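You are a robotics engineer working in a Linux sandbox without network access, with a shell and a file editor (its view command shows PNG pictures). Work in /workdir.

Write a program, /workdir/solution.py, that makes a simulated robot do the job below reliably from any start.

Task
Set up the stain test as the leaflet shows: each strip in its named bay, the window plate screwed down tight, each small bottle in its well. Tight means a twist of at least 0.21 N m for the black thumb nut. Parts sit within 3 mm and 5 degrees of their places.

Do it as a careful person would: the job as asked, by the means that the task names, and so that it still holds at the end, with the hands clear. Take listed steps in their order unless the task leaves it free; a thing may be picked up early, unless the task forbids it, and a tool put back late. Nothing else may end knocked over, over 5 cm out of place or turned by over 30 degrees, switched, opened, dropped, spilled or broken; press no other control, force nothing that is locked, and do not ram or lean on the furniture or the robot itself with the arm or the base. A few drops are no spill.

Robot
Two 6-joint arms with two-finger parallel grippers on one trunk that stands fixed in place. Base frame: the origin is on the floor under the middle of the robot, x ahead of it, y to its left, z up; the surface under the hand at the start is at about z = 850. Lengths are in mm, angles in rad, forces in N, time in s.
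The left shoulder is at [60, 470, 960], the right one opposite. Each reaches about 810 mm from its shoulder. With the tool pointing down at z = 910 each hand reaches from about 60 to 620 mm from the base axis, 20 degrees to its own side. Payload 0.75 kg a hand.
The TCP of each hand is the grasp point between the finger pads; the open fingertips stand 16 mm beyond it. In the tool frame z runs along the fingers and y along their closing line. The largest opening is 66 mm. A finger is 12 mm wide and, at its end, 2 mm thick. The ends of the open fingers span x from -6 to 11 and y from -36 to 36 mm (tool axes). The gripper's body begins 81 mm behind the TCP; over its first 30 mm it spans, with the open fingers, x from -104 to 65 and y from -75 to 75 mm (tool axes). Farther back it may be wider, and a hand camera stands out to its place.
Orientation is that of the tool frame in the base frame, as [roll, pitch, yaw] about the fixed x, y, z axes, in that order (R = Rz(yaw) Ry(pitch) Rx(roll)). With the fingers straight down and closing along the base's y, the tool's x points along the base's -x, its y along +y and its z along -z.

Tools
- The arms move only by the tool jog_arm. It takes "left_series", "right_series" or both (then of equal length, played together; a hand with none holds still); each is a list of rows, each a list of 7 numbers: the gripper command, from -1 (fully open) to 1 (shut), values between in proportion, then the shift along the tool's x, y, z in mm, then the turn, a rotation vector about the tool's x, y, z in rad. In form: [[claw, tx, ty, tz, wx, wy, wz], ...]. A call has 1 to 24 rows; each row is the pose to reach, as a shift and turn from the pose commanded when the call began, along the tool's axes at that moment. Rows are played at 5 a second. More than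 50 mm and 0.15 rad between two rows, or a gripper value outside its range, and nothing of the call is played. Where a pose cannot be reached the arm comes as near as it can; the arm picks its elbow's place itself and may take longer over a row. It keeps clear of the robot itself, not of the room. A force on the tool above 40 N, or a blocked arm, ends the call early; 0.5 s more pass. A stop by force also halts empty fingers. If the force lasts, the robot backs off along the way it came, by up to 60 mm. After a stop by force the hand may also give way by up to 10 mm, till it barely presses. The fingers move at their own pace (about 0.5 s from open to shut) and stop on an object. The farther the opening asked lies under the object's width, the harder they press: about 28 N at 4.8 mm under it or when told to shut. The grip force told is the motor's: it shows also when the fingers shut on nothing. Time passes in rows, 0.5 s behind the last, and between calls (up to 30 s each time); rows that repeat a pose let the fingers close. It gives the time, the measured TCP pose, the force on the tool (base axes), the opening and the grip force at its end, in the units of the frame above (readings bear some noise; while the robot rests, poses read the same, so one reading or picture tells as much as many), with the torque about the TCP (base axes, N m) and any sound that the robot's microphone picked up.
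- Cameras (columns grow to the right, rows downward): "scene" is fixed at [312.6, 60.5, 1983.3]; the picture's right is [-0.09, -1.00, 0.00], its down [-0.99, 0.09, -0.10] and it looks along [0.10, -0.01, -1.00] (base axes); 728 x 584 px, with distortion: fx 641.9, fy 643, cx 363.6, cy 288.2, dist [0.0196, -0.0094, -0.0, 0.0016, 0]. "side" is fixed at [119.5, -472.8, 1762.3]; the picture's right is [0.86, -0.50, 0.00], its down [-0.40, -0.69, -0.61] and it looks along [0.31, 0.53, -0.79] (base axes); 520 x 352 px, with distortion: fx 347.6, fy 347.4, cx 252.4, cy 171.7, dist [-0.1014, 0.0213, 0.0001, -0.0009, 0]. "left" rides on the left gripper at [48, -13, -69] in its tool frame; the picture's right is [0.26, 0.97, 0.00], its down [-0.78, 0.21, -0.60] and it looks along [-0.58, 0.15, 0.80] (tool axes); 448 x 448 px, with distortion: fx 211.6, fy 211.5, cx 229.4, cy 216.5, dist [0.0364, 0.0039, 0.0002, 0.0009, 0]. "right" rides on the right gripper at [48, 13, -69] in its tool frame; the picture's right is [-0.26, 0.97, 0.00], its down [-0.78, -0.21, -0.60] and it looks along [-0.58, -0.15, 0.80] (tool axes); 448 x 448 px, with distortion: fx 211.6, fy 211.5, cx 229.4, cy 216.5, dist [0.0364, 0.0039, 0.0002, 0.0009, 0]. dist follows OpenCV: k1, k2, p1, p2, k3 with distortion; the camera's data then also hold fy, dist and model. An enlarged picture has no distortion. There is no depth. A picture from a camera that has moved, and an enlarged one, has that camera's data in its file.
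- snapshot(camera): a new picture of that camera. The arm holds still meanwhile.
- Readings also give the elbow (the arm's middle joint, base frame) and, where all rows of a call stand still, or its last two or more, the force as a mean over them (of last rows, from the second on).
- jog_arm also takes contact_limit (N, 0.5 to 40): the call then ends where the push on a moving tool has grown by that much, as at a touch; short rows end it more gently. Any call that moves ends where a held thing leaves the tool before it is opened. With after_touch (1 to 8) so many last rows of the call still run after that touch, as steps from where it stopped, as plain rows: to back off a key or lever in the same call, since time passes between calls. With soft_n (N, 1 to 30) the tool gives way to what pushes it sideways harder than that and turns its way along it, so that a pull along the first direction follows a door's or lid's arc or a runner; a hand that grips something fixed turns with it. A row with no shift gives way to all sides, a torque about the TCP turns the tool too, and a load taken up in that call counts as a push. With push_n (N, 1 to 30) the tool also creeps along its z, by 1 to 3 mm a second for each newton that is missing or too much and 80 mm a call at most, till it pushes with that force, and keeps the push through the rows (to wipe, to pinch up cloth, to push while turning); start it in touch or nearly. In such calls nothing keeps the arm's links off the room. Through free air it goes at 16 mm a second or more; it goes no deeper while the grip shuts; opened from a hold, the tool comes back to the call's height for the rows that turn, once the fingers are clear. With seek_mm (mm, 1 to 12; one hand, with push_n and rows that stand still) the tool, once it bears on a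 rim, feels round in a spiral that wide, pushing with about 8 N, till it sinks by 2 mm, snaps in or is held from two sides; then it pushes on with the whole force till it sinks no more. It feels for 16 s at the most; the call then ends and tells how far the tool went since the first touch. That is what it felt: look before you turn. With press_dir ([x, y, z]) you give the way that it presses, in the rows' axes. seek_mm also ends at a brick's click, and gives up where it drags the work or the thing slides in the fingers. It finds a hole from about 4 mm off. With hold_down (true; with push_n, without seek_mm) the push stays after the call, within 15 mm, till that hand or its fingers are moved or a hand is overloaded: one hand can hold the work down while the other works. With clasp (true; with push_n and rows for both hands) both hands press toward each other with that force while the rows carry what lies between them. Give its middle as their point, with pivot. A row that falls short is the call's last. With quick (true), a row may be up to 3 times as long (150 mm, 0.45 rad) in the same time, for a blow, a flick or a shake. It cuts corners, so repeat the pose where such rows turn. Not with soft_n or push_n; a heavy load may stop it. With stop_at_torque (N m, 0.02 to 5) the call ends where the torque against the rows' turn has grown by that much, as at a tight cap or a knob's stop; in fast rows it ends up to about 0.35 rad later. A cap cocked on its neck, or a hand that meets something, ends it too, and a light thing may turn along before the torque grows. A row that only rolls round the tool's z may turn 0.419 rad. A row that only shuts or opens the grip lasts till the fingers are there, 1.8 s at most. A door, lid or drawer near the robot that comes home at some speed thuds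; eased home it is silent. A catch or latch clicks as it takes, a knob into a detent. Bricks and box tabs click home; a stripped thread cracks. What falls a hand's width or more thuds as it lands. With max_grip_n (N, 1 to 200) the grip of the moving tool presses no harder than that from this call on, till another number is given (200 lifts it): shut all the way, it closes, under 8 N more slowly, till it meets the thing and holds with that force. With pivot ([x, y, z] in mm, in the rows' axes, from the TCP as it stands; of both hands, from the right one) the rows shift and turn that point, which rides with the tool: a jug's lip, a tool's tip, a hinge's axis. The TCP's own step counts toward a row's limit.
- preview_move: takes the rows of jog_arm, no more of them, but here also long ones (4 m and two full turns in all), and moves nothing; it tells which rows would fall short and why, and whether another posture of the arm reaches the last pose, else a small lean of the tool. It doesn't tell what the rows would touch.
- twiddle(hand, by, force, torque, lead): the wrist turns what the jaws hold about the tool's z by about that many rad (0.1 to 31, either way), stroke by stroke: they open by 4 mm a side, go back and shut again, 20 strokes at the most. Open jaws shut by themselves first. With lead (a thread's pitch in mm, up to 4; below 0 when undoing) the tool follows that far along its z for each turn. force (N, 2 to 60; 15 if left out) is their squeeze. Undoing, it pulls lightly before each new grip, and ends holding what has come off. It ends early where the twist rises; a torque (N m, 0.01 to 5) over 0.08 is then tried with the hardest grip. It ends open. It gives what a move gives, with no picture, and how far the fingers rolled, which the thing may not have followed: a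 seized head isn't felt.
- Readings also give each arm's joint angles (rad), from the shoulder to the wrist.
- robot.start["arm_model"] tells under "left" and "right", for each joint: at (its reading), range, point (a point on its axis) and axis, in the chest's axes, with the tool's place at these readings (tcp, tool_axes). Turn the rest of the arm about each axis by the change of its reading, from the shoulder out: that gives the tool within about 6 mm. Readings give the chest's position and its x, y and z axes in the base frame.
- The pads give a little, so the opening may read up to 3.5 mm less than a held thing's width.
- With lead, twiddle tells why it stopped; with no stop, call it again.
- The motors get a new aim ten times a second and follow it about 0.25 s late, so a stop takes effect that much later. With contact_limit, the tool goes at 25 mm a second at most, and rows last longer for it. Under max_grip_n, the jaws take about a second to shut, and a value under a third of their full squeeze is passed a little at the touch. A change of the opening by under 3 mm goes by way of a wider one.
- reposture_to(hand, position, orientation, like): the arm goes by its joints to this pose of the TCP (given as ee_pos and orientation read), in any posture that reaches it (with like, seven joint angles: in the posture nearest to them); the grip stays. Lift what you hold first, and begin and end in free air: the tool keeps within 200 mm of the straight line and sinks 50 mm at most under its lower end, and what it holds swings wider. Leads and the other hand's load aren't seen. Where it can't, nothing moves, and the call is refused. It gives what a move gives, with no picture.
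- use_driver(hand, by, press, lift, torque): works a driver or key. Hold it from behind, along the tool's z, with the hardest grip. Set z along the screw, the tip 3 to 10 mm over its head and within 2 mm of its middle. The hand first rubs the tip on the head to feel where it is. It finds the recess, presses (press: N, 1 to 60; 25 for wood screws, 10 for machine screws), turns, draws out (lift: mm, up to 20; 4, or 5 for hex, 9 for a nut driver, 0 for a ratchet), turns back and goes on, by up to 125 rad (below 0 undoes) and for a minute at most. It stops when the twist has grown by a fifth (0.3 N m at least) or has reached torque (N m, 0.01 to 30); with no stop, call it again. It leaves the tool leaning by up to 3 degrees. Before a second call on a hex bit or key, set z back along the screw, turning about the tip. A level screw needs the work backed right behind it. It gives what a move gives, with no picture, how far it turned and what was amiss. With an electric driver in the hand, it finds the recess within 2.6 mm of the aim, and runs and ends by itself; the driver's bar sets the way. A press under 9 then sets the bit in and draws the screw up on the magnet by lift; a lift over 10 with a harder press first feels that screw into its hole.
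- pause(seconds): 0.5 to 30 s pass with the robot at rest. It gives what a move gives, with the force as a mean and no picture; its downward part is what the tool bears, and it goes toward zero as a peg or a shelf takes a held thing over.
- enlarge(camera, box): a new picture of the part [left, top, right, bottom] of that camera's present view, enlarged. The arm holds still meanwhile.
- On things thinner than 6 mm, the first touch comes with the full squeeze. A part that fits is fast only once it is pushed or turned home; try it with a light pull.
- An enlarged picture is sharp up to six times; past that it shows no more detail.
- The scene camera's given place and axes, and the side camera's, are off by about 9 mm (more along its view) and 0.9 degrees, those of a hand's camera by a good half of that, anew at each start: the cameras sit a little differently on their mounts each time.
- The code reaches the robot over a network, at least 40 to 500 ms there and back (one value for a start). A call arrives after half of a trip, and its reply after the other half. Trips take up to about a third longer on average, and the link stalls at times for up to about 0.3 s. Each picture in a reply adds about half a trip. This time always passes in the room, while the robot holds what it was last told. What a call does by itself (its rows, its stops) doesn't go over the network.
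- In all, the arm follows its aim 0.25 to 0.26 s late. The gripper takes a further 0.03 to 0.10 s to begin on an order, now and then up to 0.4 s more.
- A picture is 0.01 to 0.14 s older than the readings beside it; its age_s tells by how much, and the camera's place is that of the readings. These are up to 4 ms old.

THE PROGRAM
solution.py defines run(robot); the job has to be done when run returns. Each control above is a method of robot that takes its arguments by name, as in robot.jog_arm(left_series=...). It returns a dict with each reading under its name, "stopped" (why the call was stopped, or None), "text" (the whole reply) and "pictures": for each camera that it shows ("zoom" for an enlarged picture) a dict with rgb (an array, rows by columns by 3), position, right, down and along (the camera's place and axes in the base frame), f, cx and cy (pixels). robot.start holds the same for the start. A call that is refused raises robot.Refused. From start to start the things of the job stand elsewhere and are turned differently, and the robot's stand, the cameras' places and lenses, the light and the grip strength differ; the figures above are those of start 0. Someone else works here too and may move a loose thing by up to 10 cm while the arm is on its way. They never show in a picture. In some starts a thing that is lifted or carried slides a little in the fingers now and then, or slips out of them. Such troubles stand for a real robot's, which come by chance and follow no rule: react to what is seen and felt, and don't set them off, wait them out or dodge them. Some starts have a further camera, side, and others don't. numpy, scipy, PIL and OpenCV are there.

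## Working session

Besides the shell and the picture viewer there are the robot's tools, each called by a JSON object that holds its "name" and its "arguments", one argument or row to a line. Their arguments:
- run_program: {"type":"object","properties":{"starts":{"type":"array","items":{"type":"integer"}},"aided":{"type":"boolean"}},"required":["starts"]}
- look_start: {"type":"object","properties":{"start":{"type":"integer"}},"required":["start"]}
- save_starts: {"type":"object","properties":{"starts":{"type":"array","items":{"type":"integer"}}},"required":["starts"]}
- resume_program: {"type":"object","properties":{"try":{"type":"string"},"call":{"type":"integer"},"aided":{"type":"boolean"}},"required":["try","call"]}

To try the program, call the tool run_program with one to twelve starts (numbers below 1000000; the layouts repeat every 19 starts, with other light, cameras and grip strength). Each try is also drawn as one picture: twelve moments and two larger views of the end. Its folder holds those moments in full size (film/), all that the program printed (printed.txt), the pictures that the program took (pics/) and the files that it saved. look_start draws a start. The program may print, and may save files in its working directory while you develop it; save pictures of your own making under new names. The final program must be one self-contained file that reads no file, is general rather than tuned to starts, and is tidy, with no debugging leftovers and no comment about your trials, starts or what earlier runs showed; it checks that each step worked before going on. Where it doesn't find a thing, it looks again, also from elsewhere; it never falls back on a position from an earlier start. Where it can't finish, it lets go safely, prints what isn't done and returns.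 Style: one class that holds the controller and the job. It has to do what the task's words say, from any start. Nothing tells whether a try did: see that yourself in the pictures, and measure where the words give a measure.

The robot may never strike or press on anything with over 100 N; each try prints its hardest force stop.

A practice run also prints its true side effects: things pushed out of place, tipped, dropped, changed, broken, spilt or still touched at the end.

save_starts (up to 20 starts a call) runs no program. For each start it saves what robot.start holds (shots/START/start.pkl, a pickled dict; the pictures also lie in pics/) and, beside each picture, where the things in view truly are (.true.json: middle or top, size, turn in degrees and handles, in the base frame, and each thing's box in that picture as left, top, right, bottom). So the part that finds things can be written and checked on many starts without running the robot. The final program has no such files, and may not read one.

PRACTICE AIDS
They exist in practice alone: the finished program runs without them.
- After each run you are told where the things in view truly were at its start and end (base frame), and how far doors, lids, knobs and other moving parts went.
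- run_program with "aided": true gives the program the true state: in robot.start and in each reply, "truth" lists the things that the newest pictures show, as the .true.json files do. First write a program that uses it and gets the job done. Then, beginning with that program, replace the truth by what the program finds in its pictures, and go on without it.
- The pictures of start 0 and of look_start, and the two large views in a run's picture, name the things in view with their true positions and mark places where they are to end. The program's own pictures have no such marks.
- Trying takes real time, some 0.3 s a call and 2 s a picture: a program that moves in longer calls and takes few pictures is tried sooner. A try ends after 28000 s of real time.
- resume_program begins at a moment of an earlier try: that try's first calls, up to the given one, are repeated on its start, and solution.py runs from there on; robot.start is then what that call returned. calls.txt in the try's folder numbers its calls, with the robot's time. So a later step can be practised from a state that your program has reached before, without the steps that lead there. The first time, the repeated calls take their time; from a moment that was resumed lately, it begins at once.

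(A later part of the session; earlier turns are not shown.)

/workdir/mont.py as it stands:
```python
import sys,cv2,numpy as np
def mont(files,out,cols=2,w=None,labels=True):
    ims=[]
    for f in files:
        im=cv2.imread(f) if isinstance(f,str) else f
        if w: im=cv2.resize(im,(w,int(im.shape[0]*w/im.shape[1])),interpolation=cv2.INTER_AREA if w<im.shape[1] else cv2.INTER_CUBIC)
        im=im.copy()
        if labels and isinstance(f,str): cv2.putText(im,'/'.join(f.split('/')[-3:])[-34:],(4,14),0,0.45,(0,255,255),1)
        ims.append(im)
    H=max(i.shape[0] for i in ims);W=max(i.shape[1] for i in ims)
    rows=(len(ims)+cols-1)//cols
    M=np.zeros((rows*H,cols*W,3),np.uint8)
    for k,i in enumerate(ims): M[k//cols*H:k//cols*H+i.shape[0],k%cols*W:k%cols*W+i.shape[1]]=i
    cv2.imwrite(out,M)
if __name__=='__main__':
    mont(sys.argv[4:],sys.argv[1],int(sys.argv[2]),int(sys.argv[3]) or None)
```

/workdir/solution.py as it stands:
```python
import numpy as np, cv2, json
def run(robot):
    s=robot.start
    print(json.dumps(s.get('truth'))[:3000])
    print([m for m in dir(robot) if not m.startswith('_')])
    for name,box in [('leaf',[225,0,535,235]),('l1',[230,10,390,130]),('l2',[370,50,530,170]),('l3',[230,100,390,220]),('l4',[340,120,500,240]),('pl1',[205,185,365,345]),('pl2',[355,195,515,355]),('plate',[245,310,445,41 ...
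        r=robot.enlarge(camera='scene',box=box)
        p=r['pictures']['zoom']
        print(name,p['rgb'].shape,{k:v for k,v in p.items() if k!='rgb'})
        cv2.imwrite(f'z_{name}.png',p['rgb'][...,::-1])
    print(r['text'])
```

View /workdir/v/a.png

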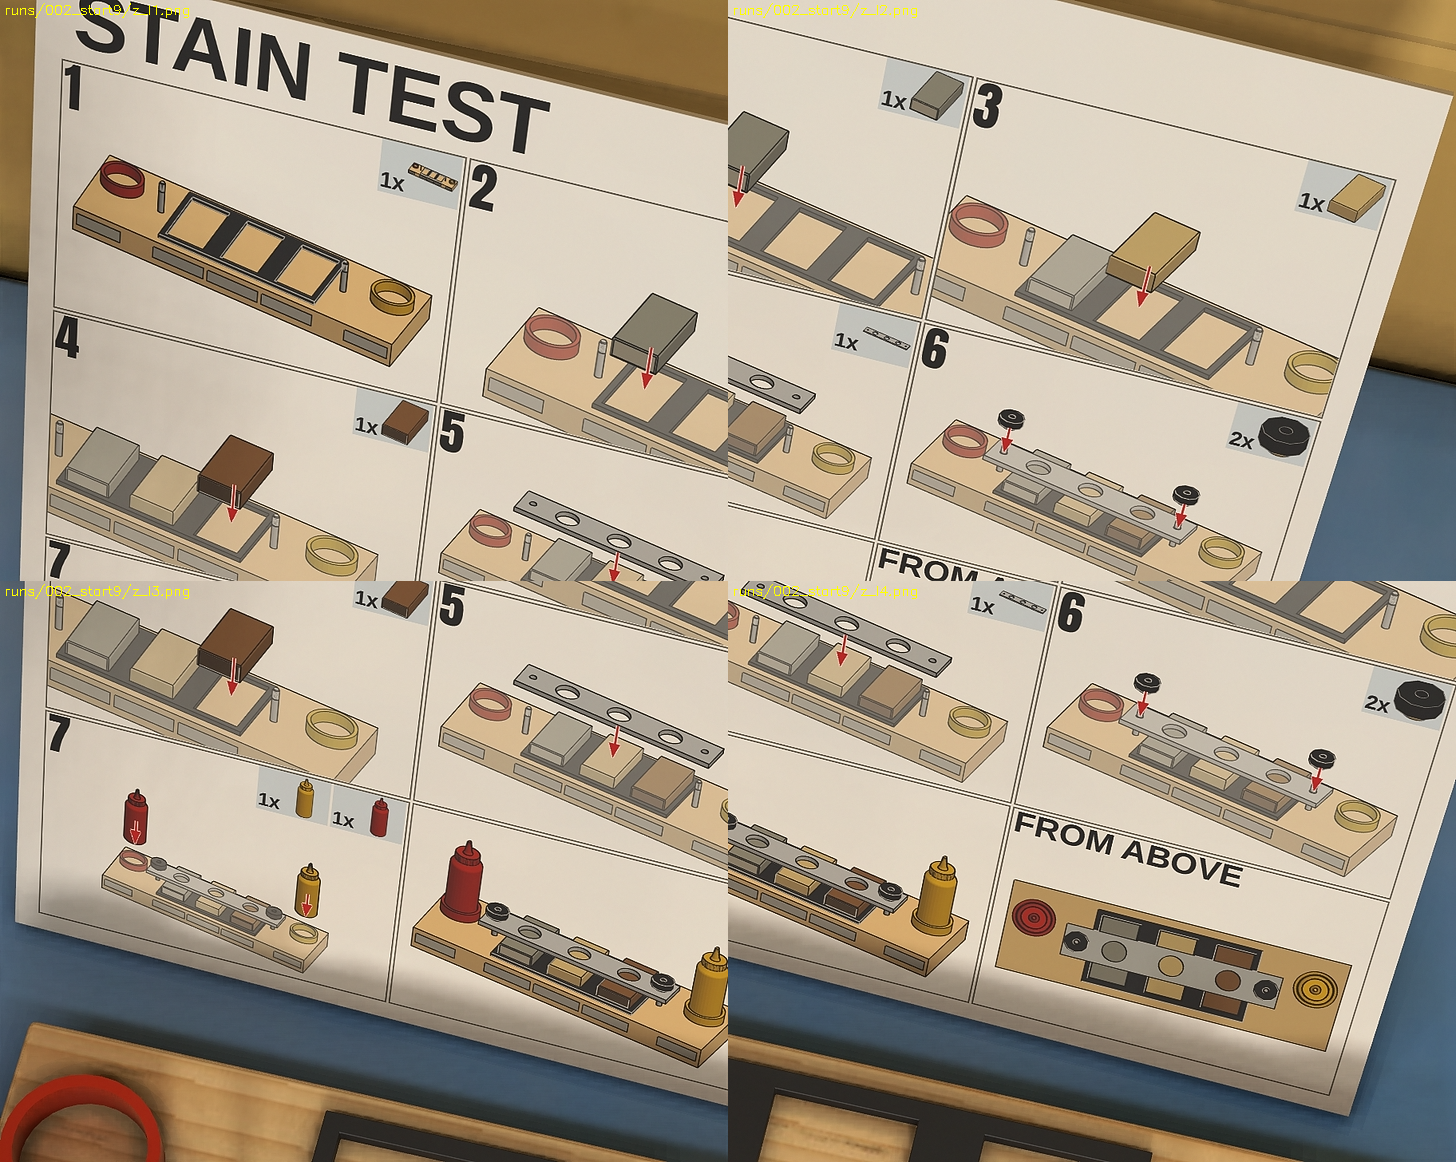

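View /workdir/v/b.png

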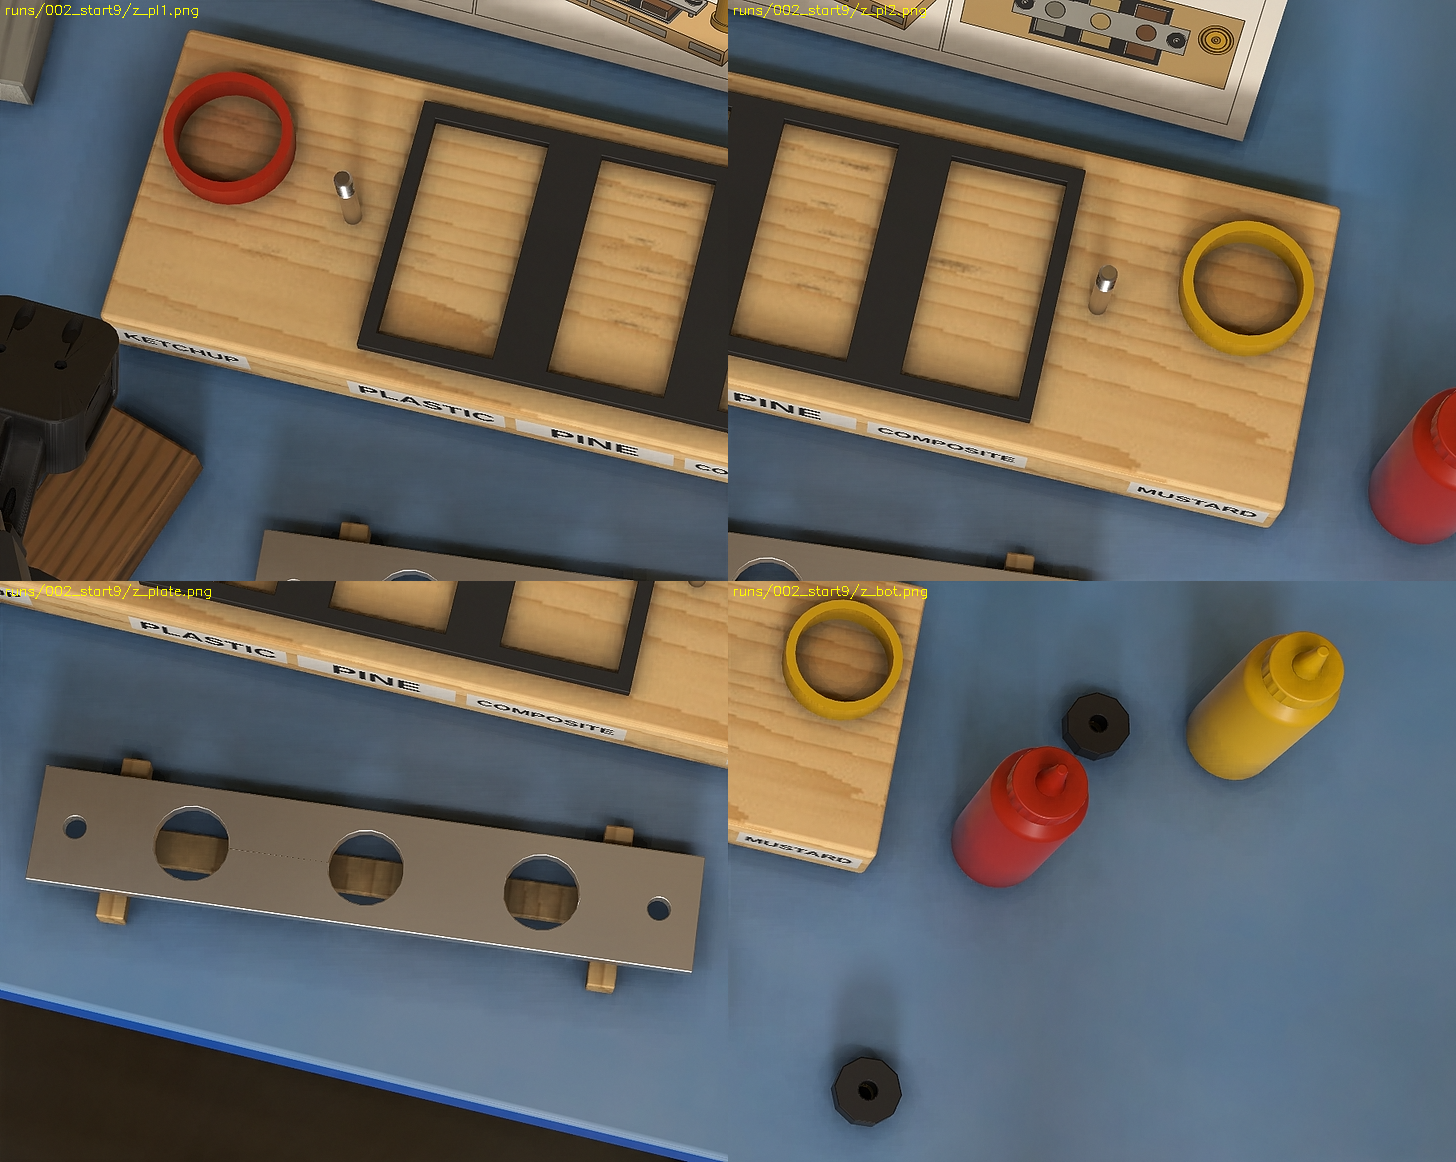

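View /workdir/runs/002_start9/film.png

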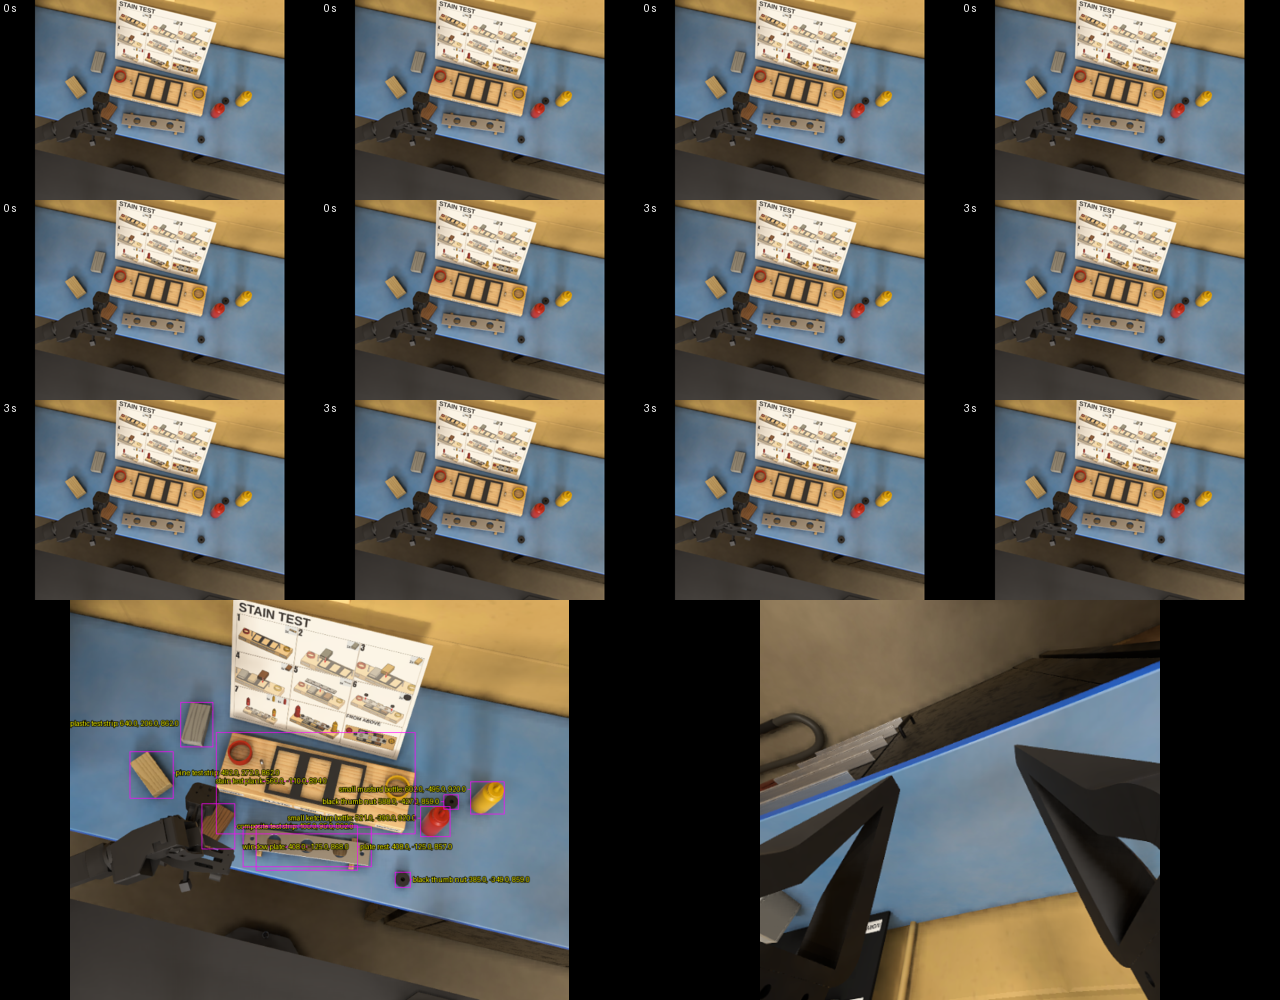

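```bash
cd /workdir
cat > base0.py <<'E'
import numpy as np, cv2, json, time, pickle
from scipy.spatial.transform import Rotation as Rot
np.set_printoptions(precision=2,suppress=True,linewidth=200)
def T_(R=None,p=None):
    T=np.eye(4)
    if R is not None: T[:3,:3]=R
    if p is not None: T[:3,3]=p
    return T
def rv(v): return Rot.from_rotvec(v).as_matrix()
def lg(R): return Rot.from_matrix(R).as_rotvec()
DOWN=np.diag([-1.,1,-1])
def tool(p,yaw=0,tilt=0):
    return T_(rv([0,0,np.radians(yaw)])@rv([0,-np.radians(tilt),0])@DOWN,p)
class X:
    def __init__(s,robot):
        s.r=robot; s.last=robot.start; s.log=[]
        s.cmd={h:s.pose(h) for h in('left','right')}
        s.g={h:1-2*min(66,s.last[h+'_gripper_width'])/66 if s.last[h+'_grasp_force']<1 else 1 for h in('left','right')}
    def pose(s,h,r=None):
        r=r or s.last
        return T_(Rot.from_euler('xyz',r[h+'_orientation']).as_matrix(),r[h+'_ee_pos'])
    def call(s,name,**k):
        t=time.time()
        r=getattr(s.r,name)(**k)
        if 'left_ee_pos' in r: s.last=r
        s.dt=time.time()-t
        s.log.append((name,k,{a:b for a,b in r.items() if a!='pictures'},{h:s.cmd[h].copy() for h in s.cmd}))
        return r
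    def go(s,h,T,g=None,step=30,rstep=0.12,hold=0,**k):
        if g is not None: s.g[h]=g
        while True:
            D=np.linalg.inv(s.cmd[h])@T
            v=np.r_[D[:3,3],lg(D[:3,:3])]
            n=max(1,int(np.ceil(max(np.linalg.norm(v[:3])/step,np.linalg.norm(v[3:])/rstep))))
            m=min(n,24-hold)
            rows=[[s.g[h]]+list(map(float,v*(i+1)/n)) for i in range(m)]
            rows+=[rows[-1]]*hold
            s.cmd[h]=s.cmd[h]@T_(rv(v[3:]*m/n),v[:3]*m/n)
            r=s.call('jog_arm',**{h+'_series':rows},**k)
            if r['stopped']: print('STOP',r['stopped'])
            if m==n or r['stopped']: return r
    def show(s,h,tag=''):
        P=s.pose(h);C=s.cmd[h];r=s.last
        print(tag,'t',r['time'],'dt %.1f'%s.dt,h,'pos',P[:3,3],'err',P[:3,3]-C[:3,3],np.degrees(lg(P[:3,:3]@C[:3,:3].T)),'F',r[h+'_force'],'M',r[h+'_moment'],'w',r[h+'_gripper_width'],r[h+'_grasp_force'],'q',r[h+'_joint angles'])
    def save(s): pickle.dump(s.log,open('log.pkl','wb'))
E
cat > e.py <<'E'
def run(robot):
    x=X(robot)
    r=x.go('right',tool([300,-380,1100]))
    print(r['text']); print(list(r['pictures']),[k for k in r]); x.show('right')
    r=x.go('left',tool([440,200,1020]));x.show('left')
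    r=x.call('snapshot',camera='left'); print(r['text'],x.dt)
    r=x.go('left',tool([440,150,980]));x.show('left')
    r=x.call('snapshot',camera='left')
    r=x.call('enlarge',camera='left',box=[114,102,344,332]);print(r['text'],x.dt)
    r=x.call('pause',seconds=1);x.show('left');print(r['text'])
    for d in [[1,0,0]]*6+[[-1,0,0]]*10+[[0,1,0]]*6+[[0,-1,0]]*10+[[0,0,2]]*8+[[0,0,-2]]*8:
        T=x.cmd['left'].copy();T[:3,3]+=d
        x.go('left',T);x.show('left',str(d))
    r=x.call('preview_move',left_series=[[-1,-200,-200,0,0,0,0]]);print(r)
    x.save()
E
cat base0.py e.py > solution.py
```

```text
(no output)
```

{"name": "run_program", "arguments": {
  "starts": [8]
}}

```text
start 8: the program ran to its end; ended at 47 s after 56 calls; force stops 0; side effects: none; picture: runs/003_start8/film.png
truly, at the start (base frame, mm): plastic test strip middle [498.0, 303.0, 862.0], turned -157.0 degrees; pine test strip middle [338.0, 350.0, 862.0], turned -12.0 degrees; composite test strip middle [289.0, 212.0, 862.0], turned 83.0 degrees; window plate middle [304.0, 20.0, 868.0], turned -92.0 degrees; small ketchup bottle middle [478.0, -285.0, 920.0], turned -122.0 degrees; small mustard bottle middle [379.0, -322.0, 920.0], turned 166.0 degrees; black thumb nut middle [331.0, -184.0, 859.0], turned 139.0 degrees; black thumb nut middle [390.0, -415.0, 859.0], turned 140.0 degrees; plate rest middle [304.0, 20.0, 857.0], turned -92.0 degrees; stain test plank middle [460.0, -10.0, 894.0], turned -90.0 degrees; stain test leaflet middle [670.0, 16.0, 983.0], turned -90.0 degrees
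truly, at the end (base frame, mm): plastic test strip middle [498.0, 303.0, 862.0], turned -157.0 degrees; pine test strip middle [338.0, 350.0, 862.0], turned -12.0 degrees; composite test strip middle [289.0, 212.0, 862.0], turned 83.0 degrees; window plate middle [304.0, 20.0, 868.0], turned -92.0 degrees; small ketchup bottle middle [478.0, -285.0, 920.0], turned -122.0 degrees; small mustard bottle middle [379.0, -322.0, 920.0], turned 166.0 degrees; black thumb nut middle [331.0, -184.0, 859.0], turned 139.0 degrees; black thumb nut middle [390.0, -415.0, 859.0], turned 140.0 degrees; stain test plank middle [460.0, -10.0, 894.0], turned -90.0 degrees; plate rest middle [304.0, 20.0, 857.0], turned -92.0 degrees; stain test leaflet middle [670.0, 16.0, 983.0], turned -90.0 degrees
559, 0.707]
[0, 0, 2] t 38.7 dt 0.4 left pos [436.3 146.6 989.2] err [ 0.3  0.6 -2.8] [0.09 0.63 0.03] F [-9.3, 8.8, -5.7] M [-0.23, -0.27, -0.01] w 66.0 0.1 q [0.707, 0.508, 0.0, 1.079, 0.007, 1.566, 0.707]
[0, 0, 2] t 39.5 dt 0.7 left pos [436.4 146.5 991.4] err [ 0.4  0.5 -2.6] [0.02 0.52 0.03] F [-8.5, 9.6, -5.3] M [-0.24, -0.24, -0.02] w 66.0 0.0 q [0.707, 0.508, 0.0, 1.07, 0.007, 1.573, 0.707]
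[0, 0, 2] t 40.4 dt 0.4 left pos [436.  146.5 993.5] err [ 0.   0.5 -2.5] [0.09 0.63 0.03] F [-10.4, 8.4, -6.7] M [-0.21, -0.24, 0.03] w 66.0 0.1 q [0.709, 0.508, 0.0, 1.063, 0.007, 1.58, 0.707]
[0, 0, -2] t 41.1 dt 0.4 left pos [436.  146.5 993.6] err [ 0.   0.5 -0.4] [0.09 0.63 0.03] F [2.4, -0.2, 2.5] M [0.2, 0.26, -0.02] w 66.0 0.0 q [0.709, 0.508, 0.0, 1.063, 0.007, 1.58, 0.707]
[0, 0, -2] t 42.0 dt 0.4 left pos [436.9 145.8 993.1] err [ 0.9 -0.2  1.1] [-0.09  0.4   0.03] F [6.7, -5.6, 5.2] M [0.22, 0.25, 0.0] w 66.0 0.0 q [0.709, 0.508, 0.0, 1.065, 0.007, 1.573, 0.707]
[0, 0, -2] t 42.8 dt 0.5 left pos [436.9 145.7 991. ] err [ 0.9 -0.3  1. ] [-0.09  0.29  0.02] F [6.1, -5.2, 4.5] M [0.24, 0.25, -0.01] w 66.0 0.1 q [0.709, 0.508, 0.0, 1.072, 0.007, 1.567, 0.707]
[0, 0, -2] t 43.6 dt 0.5 left pos [436.6 146.  987.6] err [ 0.6  0.  -0.4] [-0.03  0.4  -0.03] F [7.1, -4.9, 5.1] M [0.21, 0.25, -0.01] w 66.0 0.0 q [0.709, 0.508, 0.0, 1.082, 0.007, 1.557, 0.707]
[0, 0, -2] t 44.4 dt 0.5 left pos [436.8 145.8 987.4] err [ 0.8 -0.2  1.4] [-0.09  0.4  -0.03] F [4.6, -3.5, 4.5] M [0.24, 0.31, 0.01] w 66.0 0.0 q [0.709, 0.508, 0.0, 1.084, 0.007, 1.555, 0.707]
[0, 0, -2] t 45.2 dt 0.8 left pos [436.5 146.2 984. ] err [0.5 0.2 0. ] [-0.03  0.52 -0.03] F [7.5, -4.6, 4.8] M [0.23, 0.24, 0.02] w 66.0 0.1 q [0.709, 0.508, 0.0, 1.094, 0.007, 1.546, 0.707]
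[0, 0, -2] t 46.0 dt 0.5 left pos [437.1 145.5 983.3] err [ 1.1 -0.5  1.3] [-0.21  0.34  0.03] F [4.6, -4.4, 5.4] M [0.2, 0.25, 0.04] w 66.0 0.0 q [0.709, 0.508, 0.0, 1.096, 0.007, 1.539, 0.707]
[0, 0, -2] t 46.8 dt 0.4 left pos [437.1 145.5 981.8] err [ 1.1 -0.5  1.8] [-0.21  0.23  0.03] F [5.6, -4.4, 4.8] M [0.21, 0.25, -0.03] w 66.0 0.1 q [0.709, 0.508, 0.0, 1.101, 0.007, 1.532, 0.707]
{'stopped': None, 'text': 'left hand would fall short: row 1 (row 1: the arm is stretched; short by 216.0 mm and 0.0 rad; no clear posture reaches the last pose from here)', 'left hand would fall short': 'row 1 (row 1: the arm is stretched; short by 216.0 mm and 0.0 rad; no clear posture reaches the last pose from here)', 'pictures': {}}
```

```bash
cd /workdir; R=$(ls -d runs/* | tail -1); cut -c1-420 $R/printed.txt; ls $R/pics | head -20
```

```text
time: 2.7
left_ee_pos: [262.5, 123.6, 1077.3]
left_orientation: [3.133, -0.005, 3.14]
left_force: [1.7, -3.4, 4.0]
left_moment: [0.25, 0.21, -0.06]
left_gripper_width: 66.0
left_grasp_force: 0.0
left_joint angles: [1.04, 0.154, 0.0, 1.319, 0.002, 1.681, 1.038]
left_elbow: [113.7, 378.5, 1246.8]
right_ee_pos: [303.0, -378.5, 1097.3]
right_orientation: [3.138, -0.007, -3.142]
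right_force: [9.3, 3.2, 4.1]
right_moment: [0.05, -0.27, -0.04]
right_gripper_width: 66.2
right_grasp_force: 0.1
right_joint angles: [0.356, -0.319, 0.0, 1.778, 0.007, 1.688, 0.356]
right_elbow: [23.3, -481.9, 1260.6]
right joints allow a turn about the tool's z of: [2.618, -3.316]
chest position: [-0.1, -0.0, 960.0]
chest axes: [[1.0, 0.0, 0.0], [0.0, 1.0, 0.0], [0.0, 0.0, 1.0]]
[] ['stopped', 'text', 'time', 'left_ee_pos', 'left_orientation', 'left_force', 'left_moment', 'left_gripper_width', 'left_grasp_force', 'left_joint angles', 'left_elbow', 'right_ee_pos', 'right_orientation', 'right_force', 'right_moment', 'right_gripper_width', 'right_grasp_force', 'right_joint angles', 'right_elbow', "right joints allow a turn about the tool's z of", 'chest position', 'chest axes', 'pictures']
 t 2.7 dt 1.5 right pos [ 303.  -378.5 1097.3] err [ 3.   1.5 -2.7] [ 0.21  0.4  -0.02] F [9.3, 3.2, 4.1] M [0.05, -0.27, -0.04] w 66.2 0.1 q [0.356, -0.319, 0.0, 1.778, 0.007, 1.688, 0.356]
 t 4.9 dt 1.1 left pos [ 437.4  201.3 1022.1] err [-2.6  1.3  2.1] [-0.32  0.23  0.02] F [-12.1, 7.9, -4.6] M [0.06, 0.04, 0.05] w 66.0 0.1 q [0.616, 0.368, 0.0, 1.192, 0.007, 1.583, 0.614]
taken 0.6382255554199219
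 t 6.3 dt 0.8 left pos [437.6 154.2 981.9] err [-2.4  4.2  1.9] [-0.02  0.52  0.03] F [-13.0, 10.9, -4.6] M [0.23, 0.24, -0.04] w 66.0 0.0 q [0.695, 0.49, 0.0, 1.129, 0.005, 1.529, 0.693]
1.97 times; it has an f, cx and cy of its own 0.49216198921203613
 t 8.2 dt 0.8 left pos [437.8 153.1 981.6] err [-2.2  3.1  1.6] [-0.09  0.4   0.03] F [-9.8, 9.0, -2.2] M [0.22, 0.23, -0.02] w 66.0 0.0 q [0.696, 0.494, 0.0, 1.126, 0.005, 1.527, 0.695]
time: 8.2
left_ee_pos: [437.8, 153.1, 981.6]
left_orientation: [-3.14, -0.007, -3.141]
left_force: [-9.8, 9.0, -2.2]
left_mean force: [-10.91, 9.77, -2.58]
left_moment: [0.22, 0.23, -0.02]
left_gripper_width: 66.0
left_grasp_force: 0.0
left_joint angles: [0.696, 0.494, 0.0, 1.126, 0.005, 1.527, 0.695]
left_elbow: [206.6, 344.3, 1196.2]
right_ee_pos: [302.0, -380.2, 1097.4]
right_orientation: [3.133, -0.009, 3.138]
right_force: [7.6, 3.1, 4.3]
right_mean force: [7.73, 3.52, 4.66]
right_moment: [-0.05, -0.02, -0.01]
right_gripper_width: 66.2
right_grasp_force: 0.0
right_joint angles: [0.347, -0.325, 0.0, 1.782, 0.012, 1.688, 0.351]
right_elbow: [25.1, -484.0, 1263.3]
chest position: [-0.1, -0.0, 960.0]
chest axes: [[1.0, 0.0, 0.0], [0.0, 1.0, 0.0], [0.0, 0.0, 1.0]]
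[1, 0, 0] t 9.0 dt 0.4 left pos [438.6 152.4 981.7] err [-2.4  2.4  1.7] [-0.09  0.29  0.02] F [-12.4, 10.4, -4.5] M [0.07, 0.04, -0.02] w 66.0 0.0 q [0.696, 0.496, 0.0, 1.121, 0.005, 1.527, 0.695]
[1, 0, 0] t 9.8 dt 0.4 left pos [440.1 151.1 981.7] err [-1.9  1.1  1.7] [-0.32  0.23  0.03] F [-13.0, 11.3, -4.9] M [-0.16, -0.21, 0.02] w 66.0 0.1 q [0.696, 0.503, 0.0, 1.114, 0.007, 1.527, 0.695]
[1, 0, 0] t 10.6 dt 0.4 left pos [440.6 150.6 981.3] err [-2.4  0.6  1.3] [-0.32  0.23  0.03] F [-12.6, 11.3, -4.0] M [-0.19, -0.22, 0.02] w 66.0 0.0 q [0.696, 0.504, 0.0, 1.11, 0.007, 1.527, 0.695]
[1, 0, 0] t 11.4 dt 0.8 left pos [442.2 149.5 981.1] err [-1.8 -0.5  1.1] [-0.32  0.11  0.03] F [-13.8, 10.9, -4.8] M [-0.21, -0.27, 0.0] w 66.0 0.0 q [0.696, 0.511, 0.0, 1.098, 0.007, 1.531, 0.695]
[1, 0, 0] t 12.2 dt 0.3 left pos [442.9 149.1 981.7] err [-2.1 -0.9  1.7] [-0.32  0.11 -0.09] F [-11.5, 9.3, -4.6] M [-0.15, -0.21, -0.02] w 66.0 0.1 q [0.695, 0.513, 0.0, 1.093, 0.007, 1.534, 0.693]
[1, 0, 0] t 13.0 dt 0.4 left pos [444.1 148.9 981.3] err [-1.9 -1.1  1.3] [-0.32  0.11  0.03] F [-14.6, 11.2, -4.6] M [-0.24, -0.28, 0.03] w 66.0 0.1 q [0.695, 0.52, 0.0, 1.084, 0.007, 1.538, 0.693]
[-1, 0, 0] t 13.8 dt 0.4 left pos [444.2 149.  981.3] err [-0.8 -1.   1.3] [-0.32  0.11  0.03] F [-4.4, 3.1, 0.6] M [-0.05, -0.09, 0.01] w 66.0 0.0 q [0.693, 0.52, 0.0, 1.084, 0.007, 1.538, 0.691]
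[-1, 0, 0] t 14.6 dt 0.5 left pos [444.3 149.1 981.2] err [ 0.3 -0.9  1.2] [-0.32  0.11  0.03] F [1.6, -2.8, 3.4] M [0.04, 0.07, 0.04] w 66.0 0.2 q [0.693, 0.52, 0.0, 1.084, 0.007, 1.538, 0.691]
[-1, 0, 0] t 15.4 dt 0.5 left pos [444.1 149.2 980.9] err [ 1.1 -0.8  0.9] [-0.32  0.23  0.03] F [6.3, -5.8, 4.2] M [0.09, 0.11, 0.03] w 66.0 0.0 q [0.693, 0.52, 0.0, 1.086, 0.007, 1.538, 0.691]
[-1, 0, 0] t 16.2 dt 0.5 left pos [443.1 149.9 978.7] err [ 1.1 -0.1 -1.3] [0.02 0.52 0.03] F [8.6, -5.8, 4.7] M [0.25, 0.26, -0.04] w 66.0 0.1 q [0.693, 0.52, 0.0, 1.093, 0.007, 1.536, 0.691]
[-1, 0, 0] t 17.0 dt 0.8 left pos [442.4 150.3 977.4] err [ 1.4  0.3 -2.6] [0.09 0.57 0.03] F [9.3, -8.2, 4.1] M [0.22, 0.29, -0.06] w 66.0 0.1 q [0.693, 0.52, 0.0, 1.098, 0.007, 1.534, 0.693]
[-1, 0, 0] t 17.8 dt 0.4 left pos [441.9 150.7 976.1] err [ 1.9  0.7 -3.9] [ 0.21  0.69 -0.04] F [11.5, -7.6, 3.7] M [0.21, 0.28, -0.02] w 66.0 0.0 q [0.695, 0.52, 0.0, 1.101, 0.007, 1.534, 0.693]
[-1, 0, 0] t 18.6 dt 0.4 left pos [440.9 149.8 975.6] err [ 1.9 -0.2 -4.4] [0.21 0.8  0.03] F [10.5, -6.8, 3.2] M [0.25, 0.25, -0.03] w 66.0 0.1 q [0.696, 0.518, 0.0, 1.103, 0.007, 1.532, 0.695]
[-1, 0, 0] t 19.4 dt 0.4 left pos [440.2 150.5 973.7] err [ 2.2  0.5 -6.3] [0.26 0.92 0.03] F [11.0, -8.7, 3.7] M [0.13, 0.22, -0.02] w 66.0 0.0 q [0.696, 0.518, 0.0, 1.11, 0.007, 1.529, 0.695]
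[-1, 0, 0] t 20.2 dt 0.4 left pos [439.2 149.9 973.1] err [ 2.2 -0.1 -6.9] [0.38 0.97 0.03] F [11.1, -9.3, 2.7] M [0.23, 0.3, -0.08] w 66.0 0.1 q [0.698, 0.518, 0.0, 1.114, 0.007, 1.529, 0.698]
[-1, 0, 0] t 21.0 dt 0.4 left pos [438.2 150.7 971.1] err [ 2.2  0.7 -8.9] [ 0.61  1.2  -0.04] F [12.8, -11.4, 3.7] M [0.21, 0.23, -0.01] w 66.0 0.0 q [0.698, 0.518, 0.0, 1.121, 0.007, 1.525, 0.698]
[0, 1, 0] t 21.8 dt 0.4 left pos [437.6 150.9 969.9] err [  1.6  -0.1 -10.1] [ 0.72  1.32 -0.04] F [13.4, -11.0, 3.8] M [0.25, 0.23, -0.01] w 66.0 0.0 q [0.7, 0.518, 0.0, 1.126, 0.007, 1.525, 0.698]
[0, 1, 0] t 22.6 dt 0.8 left pos [436.9 151.2 968.5] err [  0.9  -0.8 -11.5] [ 0.78  1.37 -0.03] F [14.8, -12.4, 3.0] M [0.23, 0.24, 0.0] w 66.0 0.1 q [0.7, 0.518, 0.0, 1.129, 0.007, 1.522, 0.698]
[0, 1, 0] t 23.4 dt 0.5 left pos [436.6 151.7 967.4] err [  0.6  -1.3 -12.6] [ 0.78  1.49 -0.03] F [15.6, -12.5, 3.2] M [0.22, 0.25, 0.02] w 66.0 0.1 q [0.7, 0.517, 0.0, 1.134, 0.007, 1.52, 0.698]
[0, 1, 0] t 24.2 dt 0.5 left pos [436.4 151.9 967. ] err [  0.4  -2.1 -13. ] [ 0.89  1.49 -0.03] F [13.8, -13.4, 3.2] M [0.25, 0.25, 0.02] w 66.0 0.0 q [0.7, 0.517, 0.0, 1.138, 0.007, 1.518, 0.698]
[0, 1, 0] t 25.1 dt 0.5 left pos [435.3 153.  967.6] err [ -0.7  -2.  -12.4] [ 0.89  1.49 -0.03] F [14.8, -12.5, 2.9] M [0.22, 0.27, 0.02] w 66.0 0.1 q [0.7, 0.51, 0.0, 1.147, 0.007, 1.517, 0.696]
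[0, 1, 0] t 25.9 dt 0.5 left pos [435.8 153.7 967.4] err [ -0.2  -2.3 -12.6] [ 0.89  1.49 -0.03] F [14.4, -12.2, 3.4] M [0.2, 0.25, 0.04] w 66.0 0.0 q [0.696, 0.51, 0.0, 1.148, 0.007, 1.515, 0.695]
[0, -1, 0] t 26.7 dt 0.4 left pos [435.8 153.8 967.5] err [ -0.2  -1.2 -12.5] [ 0.78  1.49 -0.03] F [4.3, -4.1, -2.8] M [0.01, -0.02, -0.01] w 66.0 0.1 q [0.696, 0.508, 0.0, 1.148, 0.007, 1.515, 0.695]
[0, -1, 0] t 27.5 dt 0.4 left pos [435.8 153.7 967.8] err [ -0.2  -0.3 -12.2] [ 0.78  1.49 -0.03] F [-0.1, 1.1, -5.0] M [-0.12, -0.17, -0.01] w 66.0 0.0 q [0.696, 0.508, 0.0, 1.148, 0.007, 1.515, 0.695]
[0, -1, 0] t 28.3 dt 0.8 left pos [435.9 153.7 968. ] err [ -0.1   0.7 -12. ] [ 0.78  1.49 -0.03] F [-2.1, 2.8, -4.7] M [-0.06, -0.13, 0.0] w 66.0 0.0 q [0.696, 0.508, 0.0, 1.147, 0.007, 1.515, 0.695]
[0, -1, 0] t 29.1 dt 0.6 left pos [436.  153.5 968.3] err [  0.    1.5 -11.7] [ 0.78  1.37 -0.03] F [-2.6, 2.4, -4.6] M [-0.08, -0.12, 0.0] w 66.0 0.1 q [0.696, 0.508, 0.0, 1.147, 0.007, 1.515, 0.695]
[0, -1, 0] t 29.9 dt 0.5 left pos [436.2 152.7 969.7] err [  0.2   1.7 -10.3] [0.61 1.2  0.02] F [-4.1, 3.9, -6.3] M [-0.16, -0.21, -0.02] w 66.0 0.1 q [0.698, 0.508, 0.0, 1.143, 0.007, 1.515, 0.696]
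[0, -1, 0] t 30.7 dt 0.4 left pos [436.  151.8 970.4] err [ 0.   1.8 -9.6] [0.61 1.2  0.02] F [-4.4, 4.5, -6.7] M [-0.21, -0.26, 0.0] w 66.0 0.1 q [0.7, 0.508, 0.0, 1.141, 0.007, 1.515, 0.698]
[0, -1, 0] t 31.5 dt 0.5 left pos [436.3 151.1 972.6] err [ 0.3  2.1 -7.4] [ 0.44  0.97 -0.04] F [-6.7, 6.3, -5.7] M [-0.2, -0.26, -0.03] w 66.0 0.1 q [0.7, 0.508, 0.0, 1.134, 0.007, 1.518, 0.7]
[0, -1, 0] t 32.3 dt 0.5 left pos [436.9 150.3 974. ] err [ 0.9  2.3 -6. ] [0.32 0.8  0.02] F [-7.4, 7.7, -5.4] M [-0.22, -0.26, 0.01] w 66.0 0.1 q [0.702, 0.508, 0.0, 1.129, 0.007, 1.52, 0.7]
[0, -1, 0] t 33.1 dt 0.4 left pos [436.6 149.3 974.8] err [ 0.6  2.3 -5.2] [0.21 0.8  0.02] F [-7.4, 7.5, -4.8] M [-0.14, -0.18, -0.03] w 66.0 0.0 q [0.703, 0.506, 0.0, 1.126, 0.007, 1.522, 0.703]
[0, -1, 0] t 33.9 dt 0.7 left pos [436.  148.5 975.3] err [ 0.   2.5 -4.7] [ 0.21  0.69 -0.04] F [-8.4, 7.3, -4.9] M [-0.16, -0.22, -0.02] w 66.0 0.0 q [0.705, 0.506, 0.0, 1.126, 0.007, 1.522, 0.705]
[0, 0, 2] t 34.7 dt 0.4 left pos [436.8 147.6 979.6] err [ 0.8  1.6 -2.4] [0.02 0.52 0.03] F [-8.5, 7.9, -4.9] M [-0.18, -0.23, -0.04] w 66.0 0.0 q [0.705, 0.508, 0.0, 1.11, 0.007, 1.532, 0.705]
[0, 0, 2] t 35.5 dt 0.6 left pos [436.6 147.5 980.4] err [ 0.6  1.5 -3.6] [0.09 0.63 0.03] F [-9.5, 8.9, -5.7] M [-0.23, -0.29, -0.03] w 66.0 0.1 q [0.705, 0.508, 0.0, 1.108, 0.007, 1.536, 0.705]
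[0, 0, 2] t 36.3 dt 0.4 left pos [436.6 147.6 982.3] err [ 0.6  1.6 -3.7] [0.09 0.63 0.03] F [-8.8, 9.6, -5.7] M [-0.24, -0.28, -0.05] w 66.0 0.0 q [0.705, 0.508, 0.0, 1.101, 0.007, 1.543, 0.705]
[0, 0, 2] t 37.1 dt 0.4 left pos [436.4 146.7 985.4] err [ 0.4  0.7 -2.6] [0.09 0.63 0.03] F [-10.1, 9.6, -6.4] M [-0.24, -0.29, 0.01] w 66.0 0.0 q [0.707, 0.508, 0.0, 1.091, 0.007, 1.553, 0.707]
[0, 0, 2] t 37.9 dt 0.4 left pos [436.2 146.7 987.3] err [ 0.2  0.7 -2.7] [0.09 0.63 0.03] F [-9.8, 8.5, -5.9] M [-0.19, -0.22, -0.04] w 66.0 0.0 q [0.707, 0.508, 0.0, 1.084, 0.007, 1.559, 0.707]
[0, 0, 2] t 38.7 dt 0.4 left pos [436.3 146.6 989.2] err [ 0.3  0.6 -2.8] [0.09 0.63 0.03] F [-9.3, 8.8, -5.7] M [-0.23, -0.27, -0.01] w 66.0 0.1 q [0.707, 0.508, 0.0, 1.079, 0.007, 1.566, 0.707]
[0, 0, 2] t 39.5 dt 0.7 left pos [436.4 146.5 991.4] err [ 0.4  0.5 -2.6] [0.02 0.52 0.03] F [-8.5, 9.6, -5.3] M [-0.24, -0.24, -0.02] w 66.0 0.0 q [0.707, 0.508, 0.0, 1.07, 0.007, 1.573, 0.707]
[0, 0, 2] t 40.4 dt 0.4 left pos [436.  146.5 993.5] err [ 0.   0.5 -2.5] [0.09 0.63 0.03] F [-10.4, 8.4, -6.7] M [-0.21, -0.24, 0.03] w 66.0 0.1 q [0.709, 0.508, 0.0, 1.063, 0.007, 1.58, 0.707]
[0, 0, -2] t 41.1 dt 0.4 left pos [436.  146.5 993.6] err [ 0.   0.5 -0.4] [0.09 0.63 0.03] F [2.4, -0.2, 2.5] M [0.2, 0.26, -0.02] w 66.0 0.0 q [0.709, 0.508, 0.0, 1.063, 0.007, 1.58, 0.707]
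[0, 0, -2] t 42.0 dt 0.4 left pos [436.9 145.8 993.1] err [ 0.9 -0.2  1.1] [-0.09  0.4   0.03] F [6.7, -5.6, 5.2] M [0.22, 0.25, 0.0] w 66.0 0.0 q [0.709, 0.508, 0.0, 1.065, 0.007, 1.573, 0.707]
[0, 0, -2] t 42.8 dt 0.5 left pos [436.9 145.7 991. ] err [ 0.9 -0.3  1. ] [-0.09  0.29  0.02] F [6.1, -5.2, 4.5] M [0.24, 0.25, -0.01] w 66.0 0.1 q [0.709, 0.508, 0.0, 1.072, 0.007, 1.567, 0.707]
[0, 0, -2] t 43.6 dt 0.5 left pos [436.6 146.  987.6] err [ 0.6  0.  -0.4] [-0.03  0.4  -0.03] F [7.1, -4.9, 5.1] M [0.21, 0.25, -0.01] w 66.0 0.0 q [0.709, 0.508, 0.0, 1.082, 0.007, 1.557, 0.707]
[0, 0, -2] t 44.4 dt 0.5 left pos [436.8 145.8 987.4] err [ 0.8 -0.2  1.4] [-0.09  0.4  -0.03] F [4.6, -3.5, 4.5] M [0.24, 0.31, 0.01] w 66.0 0.0 q [0.709, 0.508, 0.0, 1.084, 0.007, 1.555, 0.707]
[0, 0, -2] t 45.2 dt 0.8 left pos [436.5 146.2 984. ] err [0.5 0.2 0. ] [-0.03  0.52 -0.03] F [7.5, -4.6, 4.8] M [0.23, 0.24, 0.02] w 66.0 0.1 q [0.709, 0.508, 0.0, 1.094, 0.007, 1.546, 0.707]
[0, 0, -2] t 46.0 dt 0.5 left pos [437.1 145.5 983.3] err [ 1.1 -0.5  1.3] [-0.21  0.34  0.03] F [4.6, -4.4, 5.4] M [0.2, 0.25, 0.04] w 66.0 0.0 q [0.709, 0.508, 0.0, 1.096, 0.007, 1.539, 0.707]
[0, 0, -2] t 46.8 dt 0.4 left pos [437.1 145.5 981.8] err [ 1.1 -0.5  1.8] [-0.21  0.23  0.03] F [5.6, -4.4, 4.8] M [0.21, 0.25, -0.03] w 66.0 0.1 q [0.709, 0.508, 0.0, 1.101, 0.007, 1.532, 0.707]
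{'stopped': None, 'text': 'left hand would fall short: row 1 (row 1: the arm is stretched; short by 216.0 mm and 0.0 rad; no clear posture reaches the last pose from here)', 'left hand would fall short': 'row 1 (row 1: the arm is stretched; short by 216.0 mm and 0.0 rad; no clear posture reaches the last pose from here)', 'pictures': {}}
000_left.json
000_left.png
000_right.json
000_right.png
000_scene.json
000_scene.png
000_side.json
000_side.png
003_left.json
003_left.png
006_left.json
006_left.png
007_zoom.json
007_zoom.png
```

```bash
cd /workdir; R=runs/003_start8; python3 mont.py v/a.png 3 520 $R/pics/003_left.png $R/pics/006_left.png $R/pics/007_zoom.png; cat $R/pics/007_zoom.json; python3 -c "
import cv2;print(cv2.imread('$R/pics/007_zoom.png').shape, cv2.imread('$R/film/05'+[f for f in __import__('os').listdir('$R/film') if f.startswith('05')][0][2:]).shape)"
```

```text
{"position": [390.8, 141.1, 1052.2], "right": [-0.2549, 0.967, 0.0007], "down": [0.7814, 0.2055, 0.5892], "along": [0.5696, 0.1507, -0.808], "f": 416.5, "cx": 225.0, "cy": 223.0, "age_s": 0.091}(448, 448, 3) (400, 640, 3)
```

View /workdir/v/a.png

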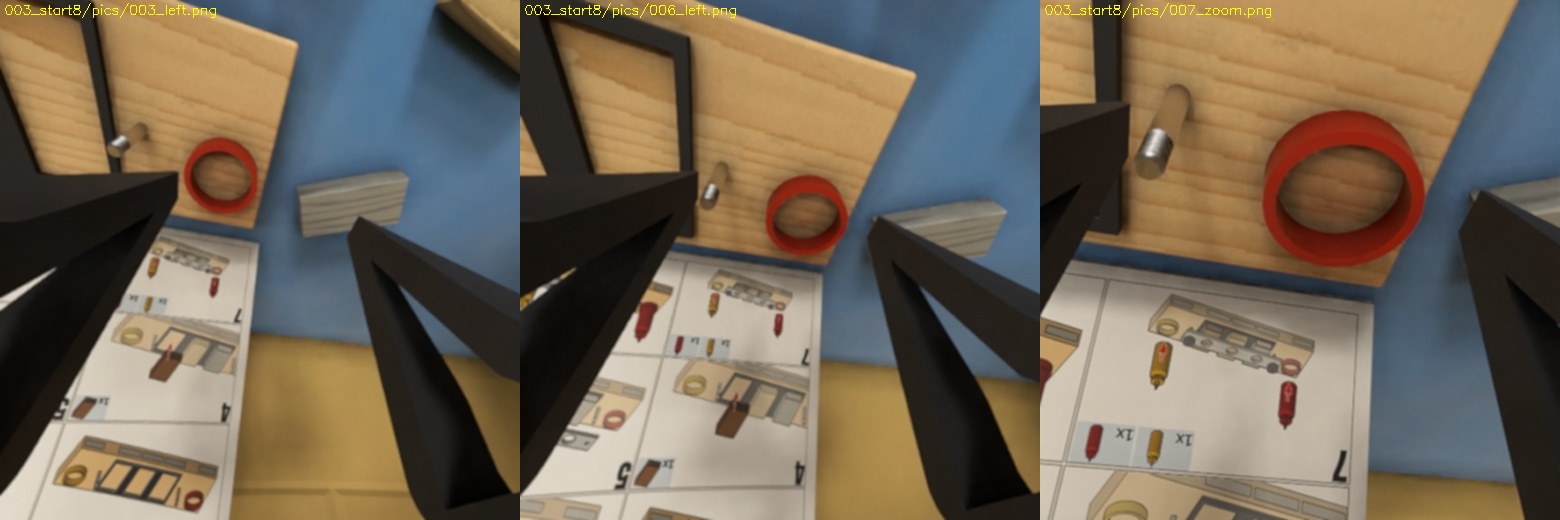

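```bash
cd /workdir; cat >> base0.py <<'E'
SH={'left':np.array([60,470,960.]),'right':np.array([60,-470,960.])}
SG={'left':np.array([-1,1,1,-1,1,-1.]),'right':np.ones(6)}
def Rz(a): c,s=np.cos(a),np.sin(a); return np.array([[c,-s,0],[s,c,0],[0,0,1]])
def Ry(a): c,s=np.cos(a),np.sin(a); return np.array([[c,0,s],[0,1,0],[-s,0,c]])
def fk(h,q):
    a,b,c,d,e,f=q
    w=SH[h]+Rz(a)@(Ry(b)@[60,0,300]+Ry(b+c)@[0,0,300])
    R=Rz(a)@Ry(b+c)@Rz(d)@Ry(e)@Rz(f)
    return T_(R,w+199.7*R[:,2])
def ik(h,T):
    w=T[:3,3]-199.7*T[:3,2]-SH[h]
    a=np.arctan2(w[1],w[0]); r=np.hypot(w[0],w[1]); D=np.hypot(r,w[2]); L=np.hypot(60,300); o=np.arctan2(60,300)
    cb=(D*D-L*L-9e4)/(2*L*300)
    if cb>1: return None
    bend=np.arccos(cb)
    b=np.arctan2(r,w[2])-np.arctan2(300*np.sin(bend),L+300*np.cos(bend))-o; c=bend+o
    M=(Rz(a)@Ry(b+c)).T@T[:3,:3]
    return np.array([a,b,c,np.arctan2(M[1,2],M[0,2]),np.arccos(np.clip(M[2,2],-1,1)),np.arctan2(M[2,1],-M[2,0])])
def jq(r,h): return np.array(r[h+'_joint angles'])[[0,1,3,4,5,6]]*SG[h]
def proj0(p,P):
    d=np.array(P,float)-p['position']; z=d@p['along']
    return np.array([p['cx']+p['f']*(d@p['right'])/z,p['cy']+p['f']*(d@p['down'])/z])
def zoom(x,cam,P,half):
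    p=x.r.start['pictures'][cam]; u=proj0(p,P); s=half*p['f']/np.linalg.norm(p['position']-P)
    H,W=p['rgb'].shape[:2]; sx=s*W/H
    b=[max(0,u[0]-sx),max(0,u[1]-s),min(W,u[0]+sx),min(H,u[1]+s)]
    try: return x.call('enlarge',camera=cam,box=[int(v) for v in b])
    except x.r.Refused as e: print(e)
E
cat > e.py <<'E'
def run(robot):
    x=X(robot); tr={}
    for t in robot.start['truth']: tr.setdefault(t['name'],[]).append(np.array(t['centre']))
    pl=tr['stain test plank'][0]
    x.go('left',tool([130,250,1120],-60)); x.go('right',tool([130,-250,1120],60))
    x.call('snapshot',camera='scene')
    for cam in ['scene','side']:
        if cam not in robot.start['pictures']: continue
        zoom(x,cam,pl,260)
        for dy in (-140,0,140): zoom(x,cam,pl+[0,dy,0],110)
        zoom(x,cam,tr['window plate'][0],160)
        for n in ['small ketchup bottle','small mustard bottle','pine test strip','plastic test strip','composite test strip']: zoom(x,cam,tr[n][0],100)
        for P in tr['black thumb nut']: zoom(x,cam,P,90)
    rng=np.random.default_rng(int(robot.start['left_ee_pos'][0]*10))
    for h,s in (('left',1),('right',-1)):
        x.go(h,tool([300,s*250,1120]))
        k=0
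        while k<16:
            yaw=rng.uniform(-70,70); tilt=rng.uniform(-5,35)
            T=tool([pl[0]+rng.uniform(-130,10),pl[1]+s*rng.uniform(-60,220),rng.uniform(1010,1060)],yaw,tilt)
            q=ik(h,T)
            if q is None or q[2]<0.55: continue
            k+=1
            x.go(h,T,hold=3); x.call('snapshot',camera=h)
        x.go(h,tool([300,s*250,1120]))
        x.go(h,tool([130,s*250,1120],-s*60))
    x.save()
E
cat base0.py e.py > solution.py
```

```text
(no output)
```

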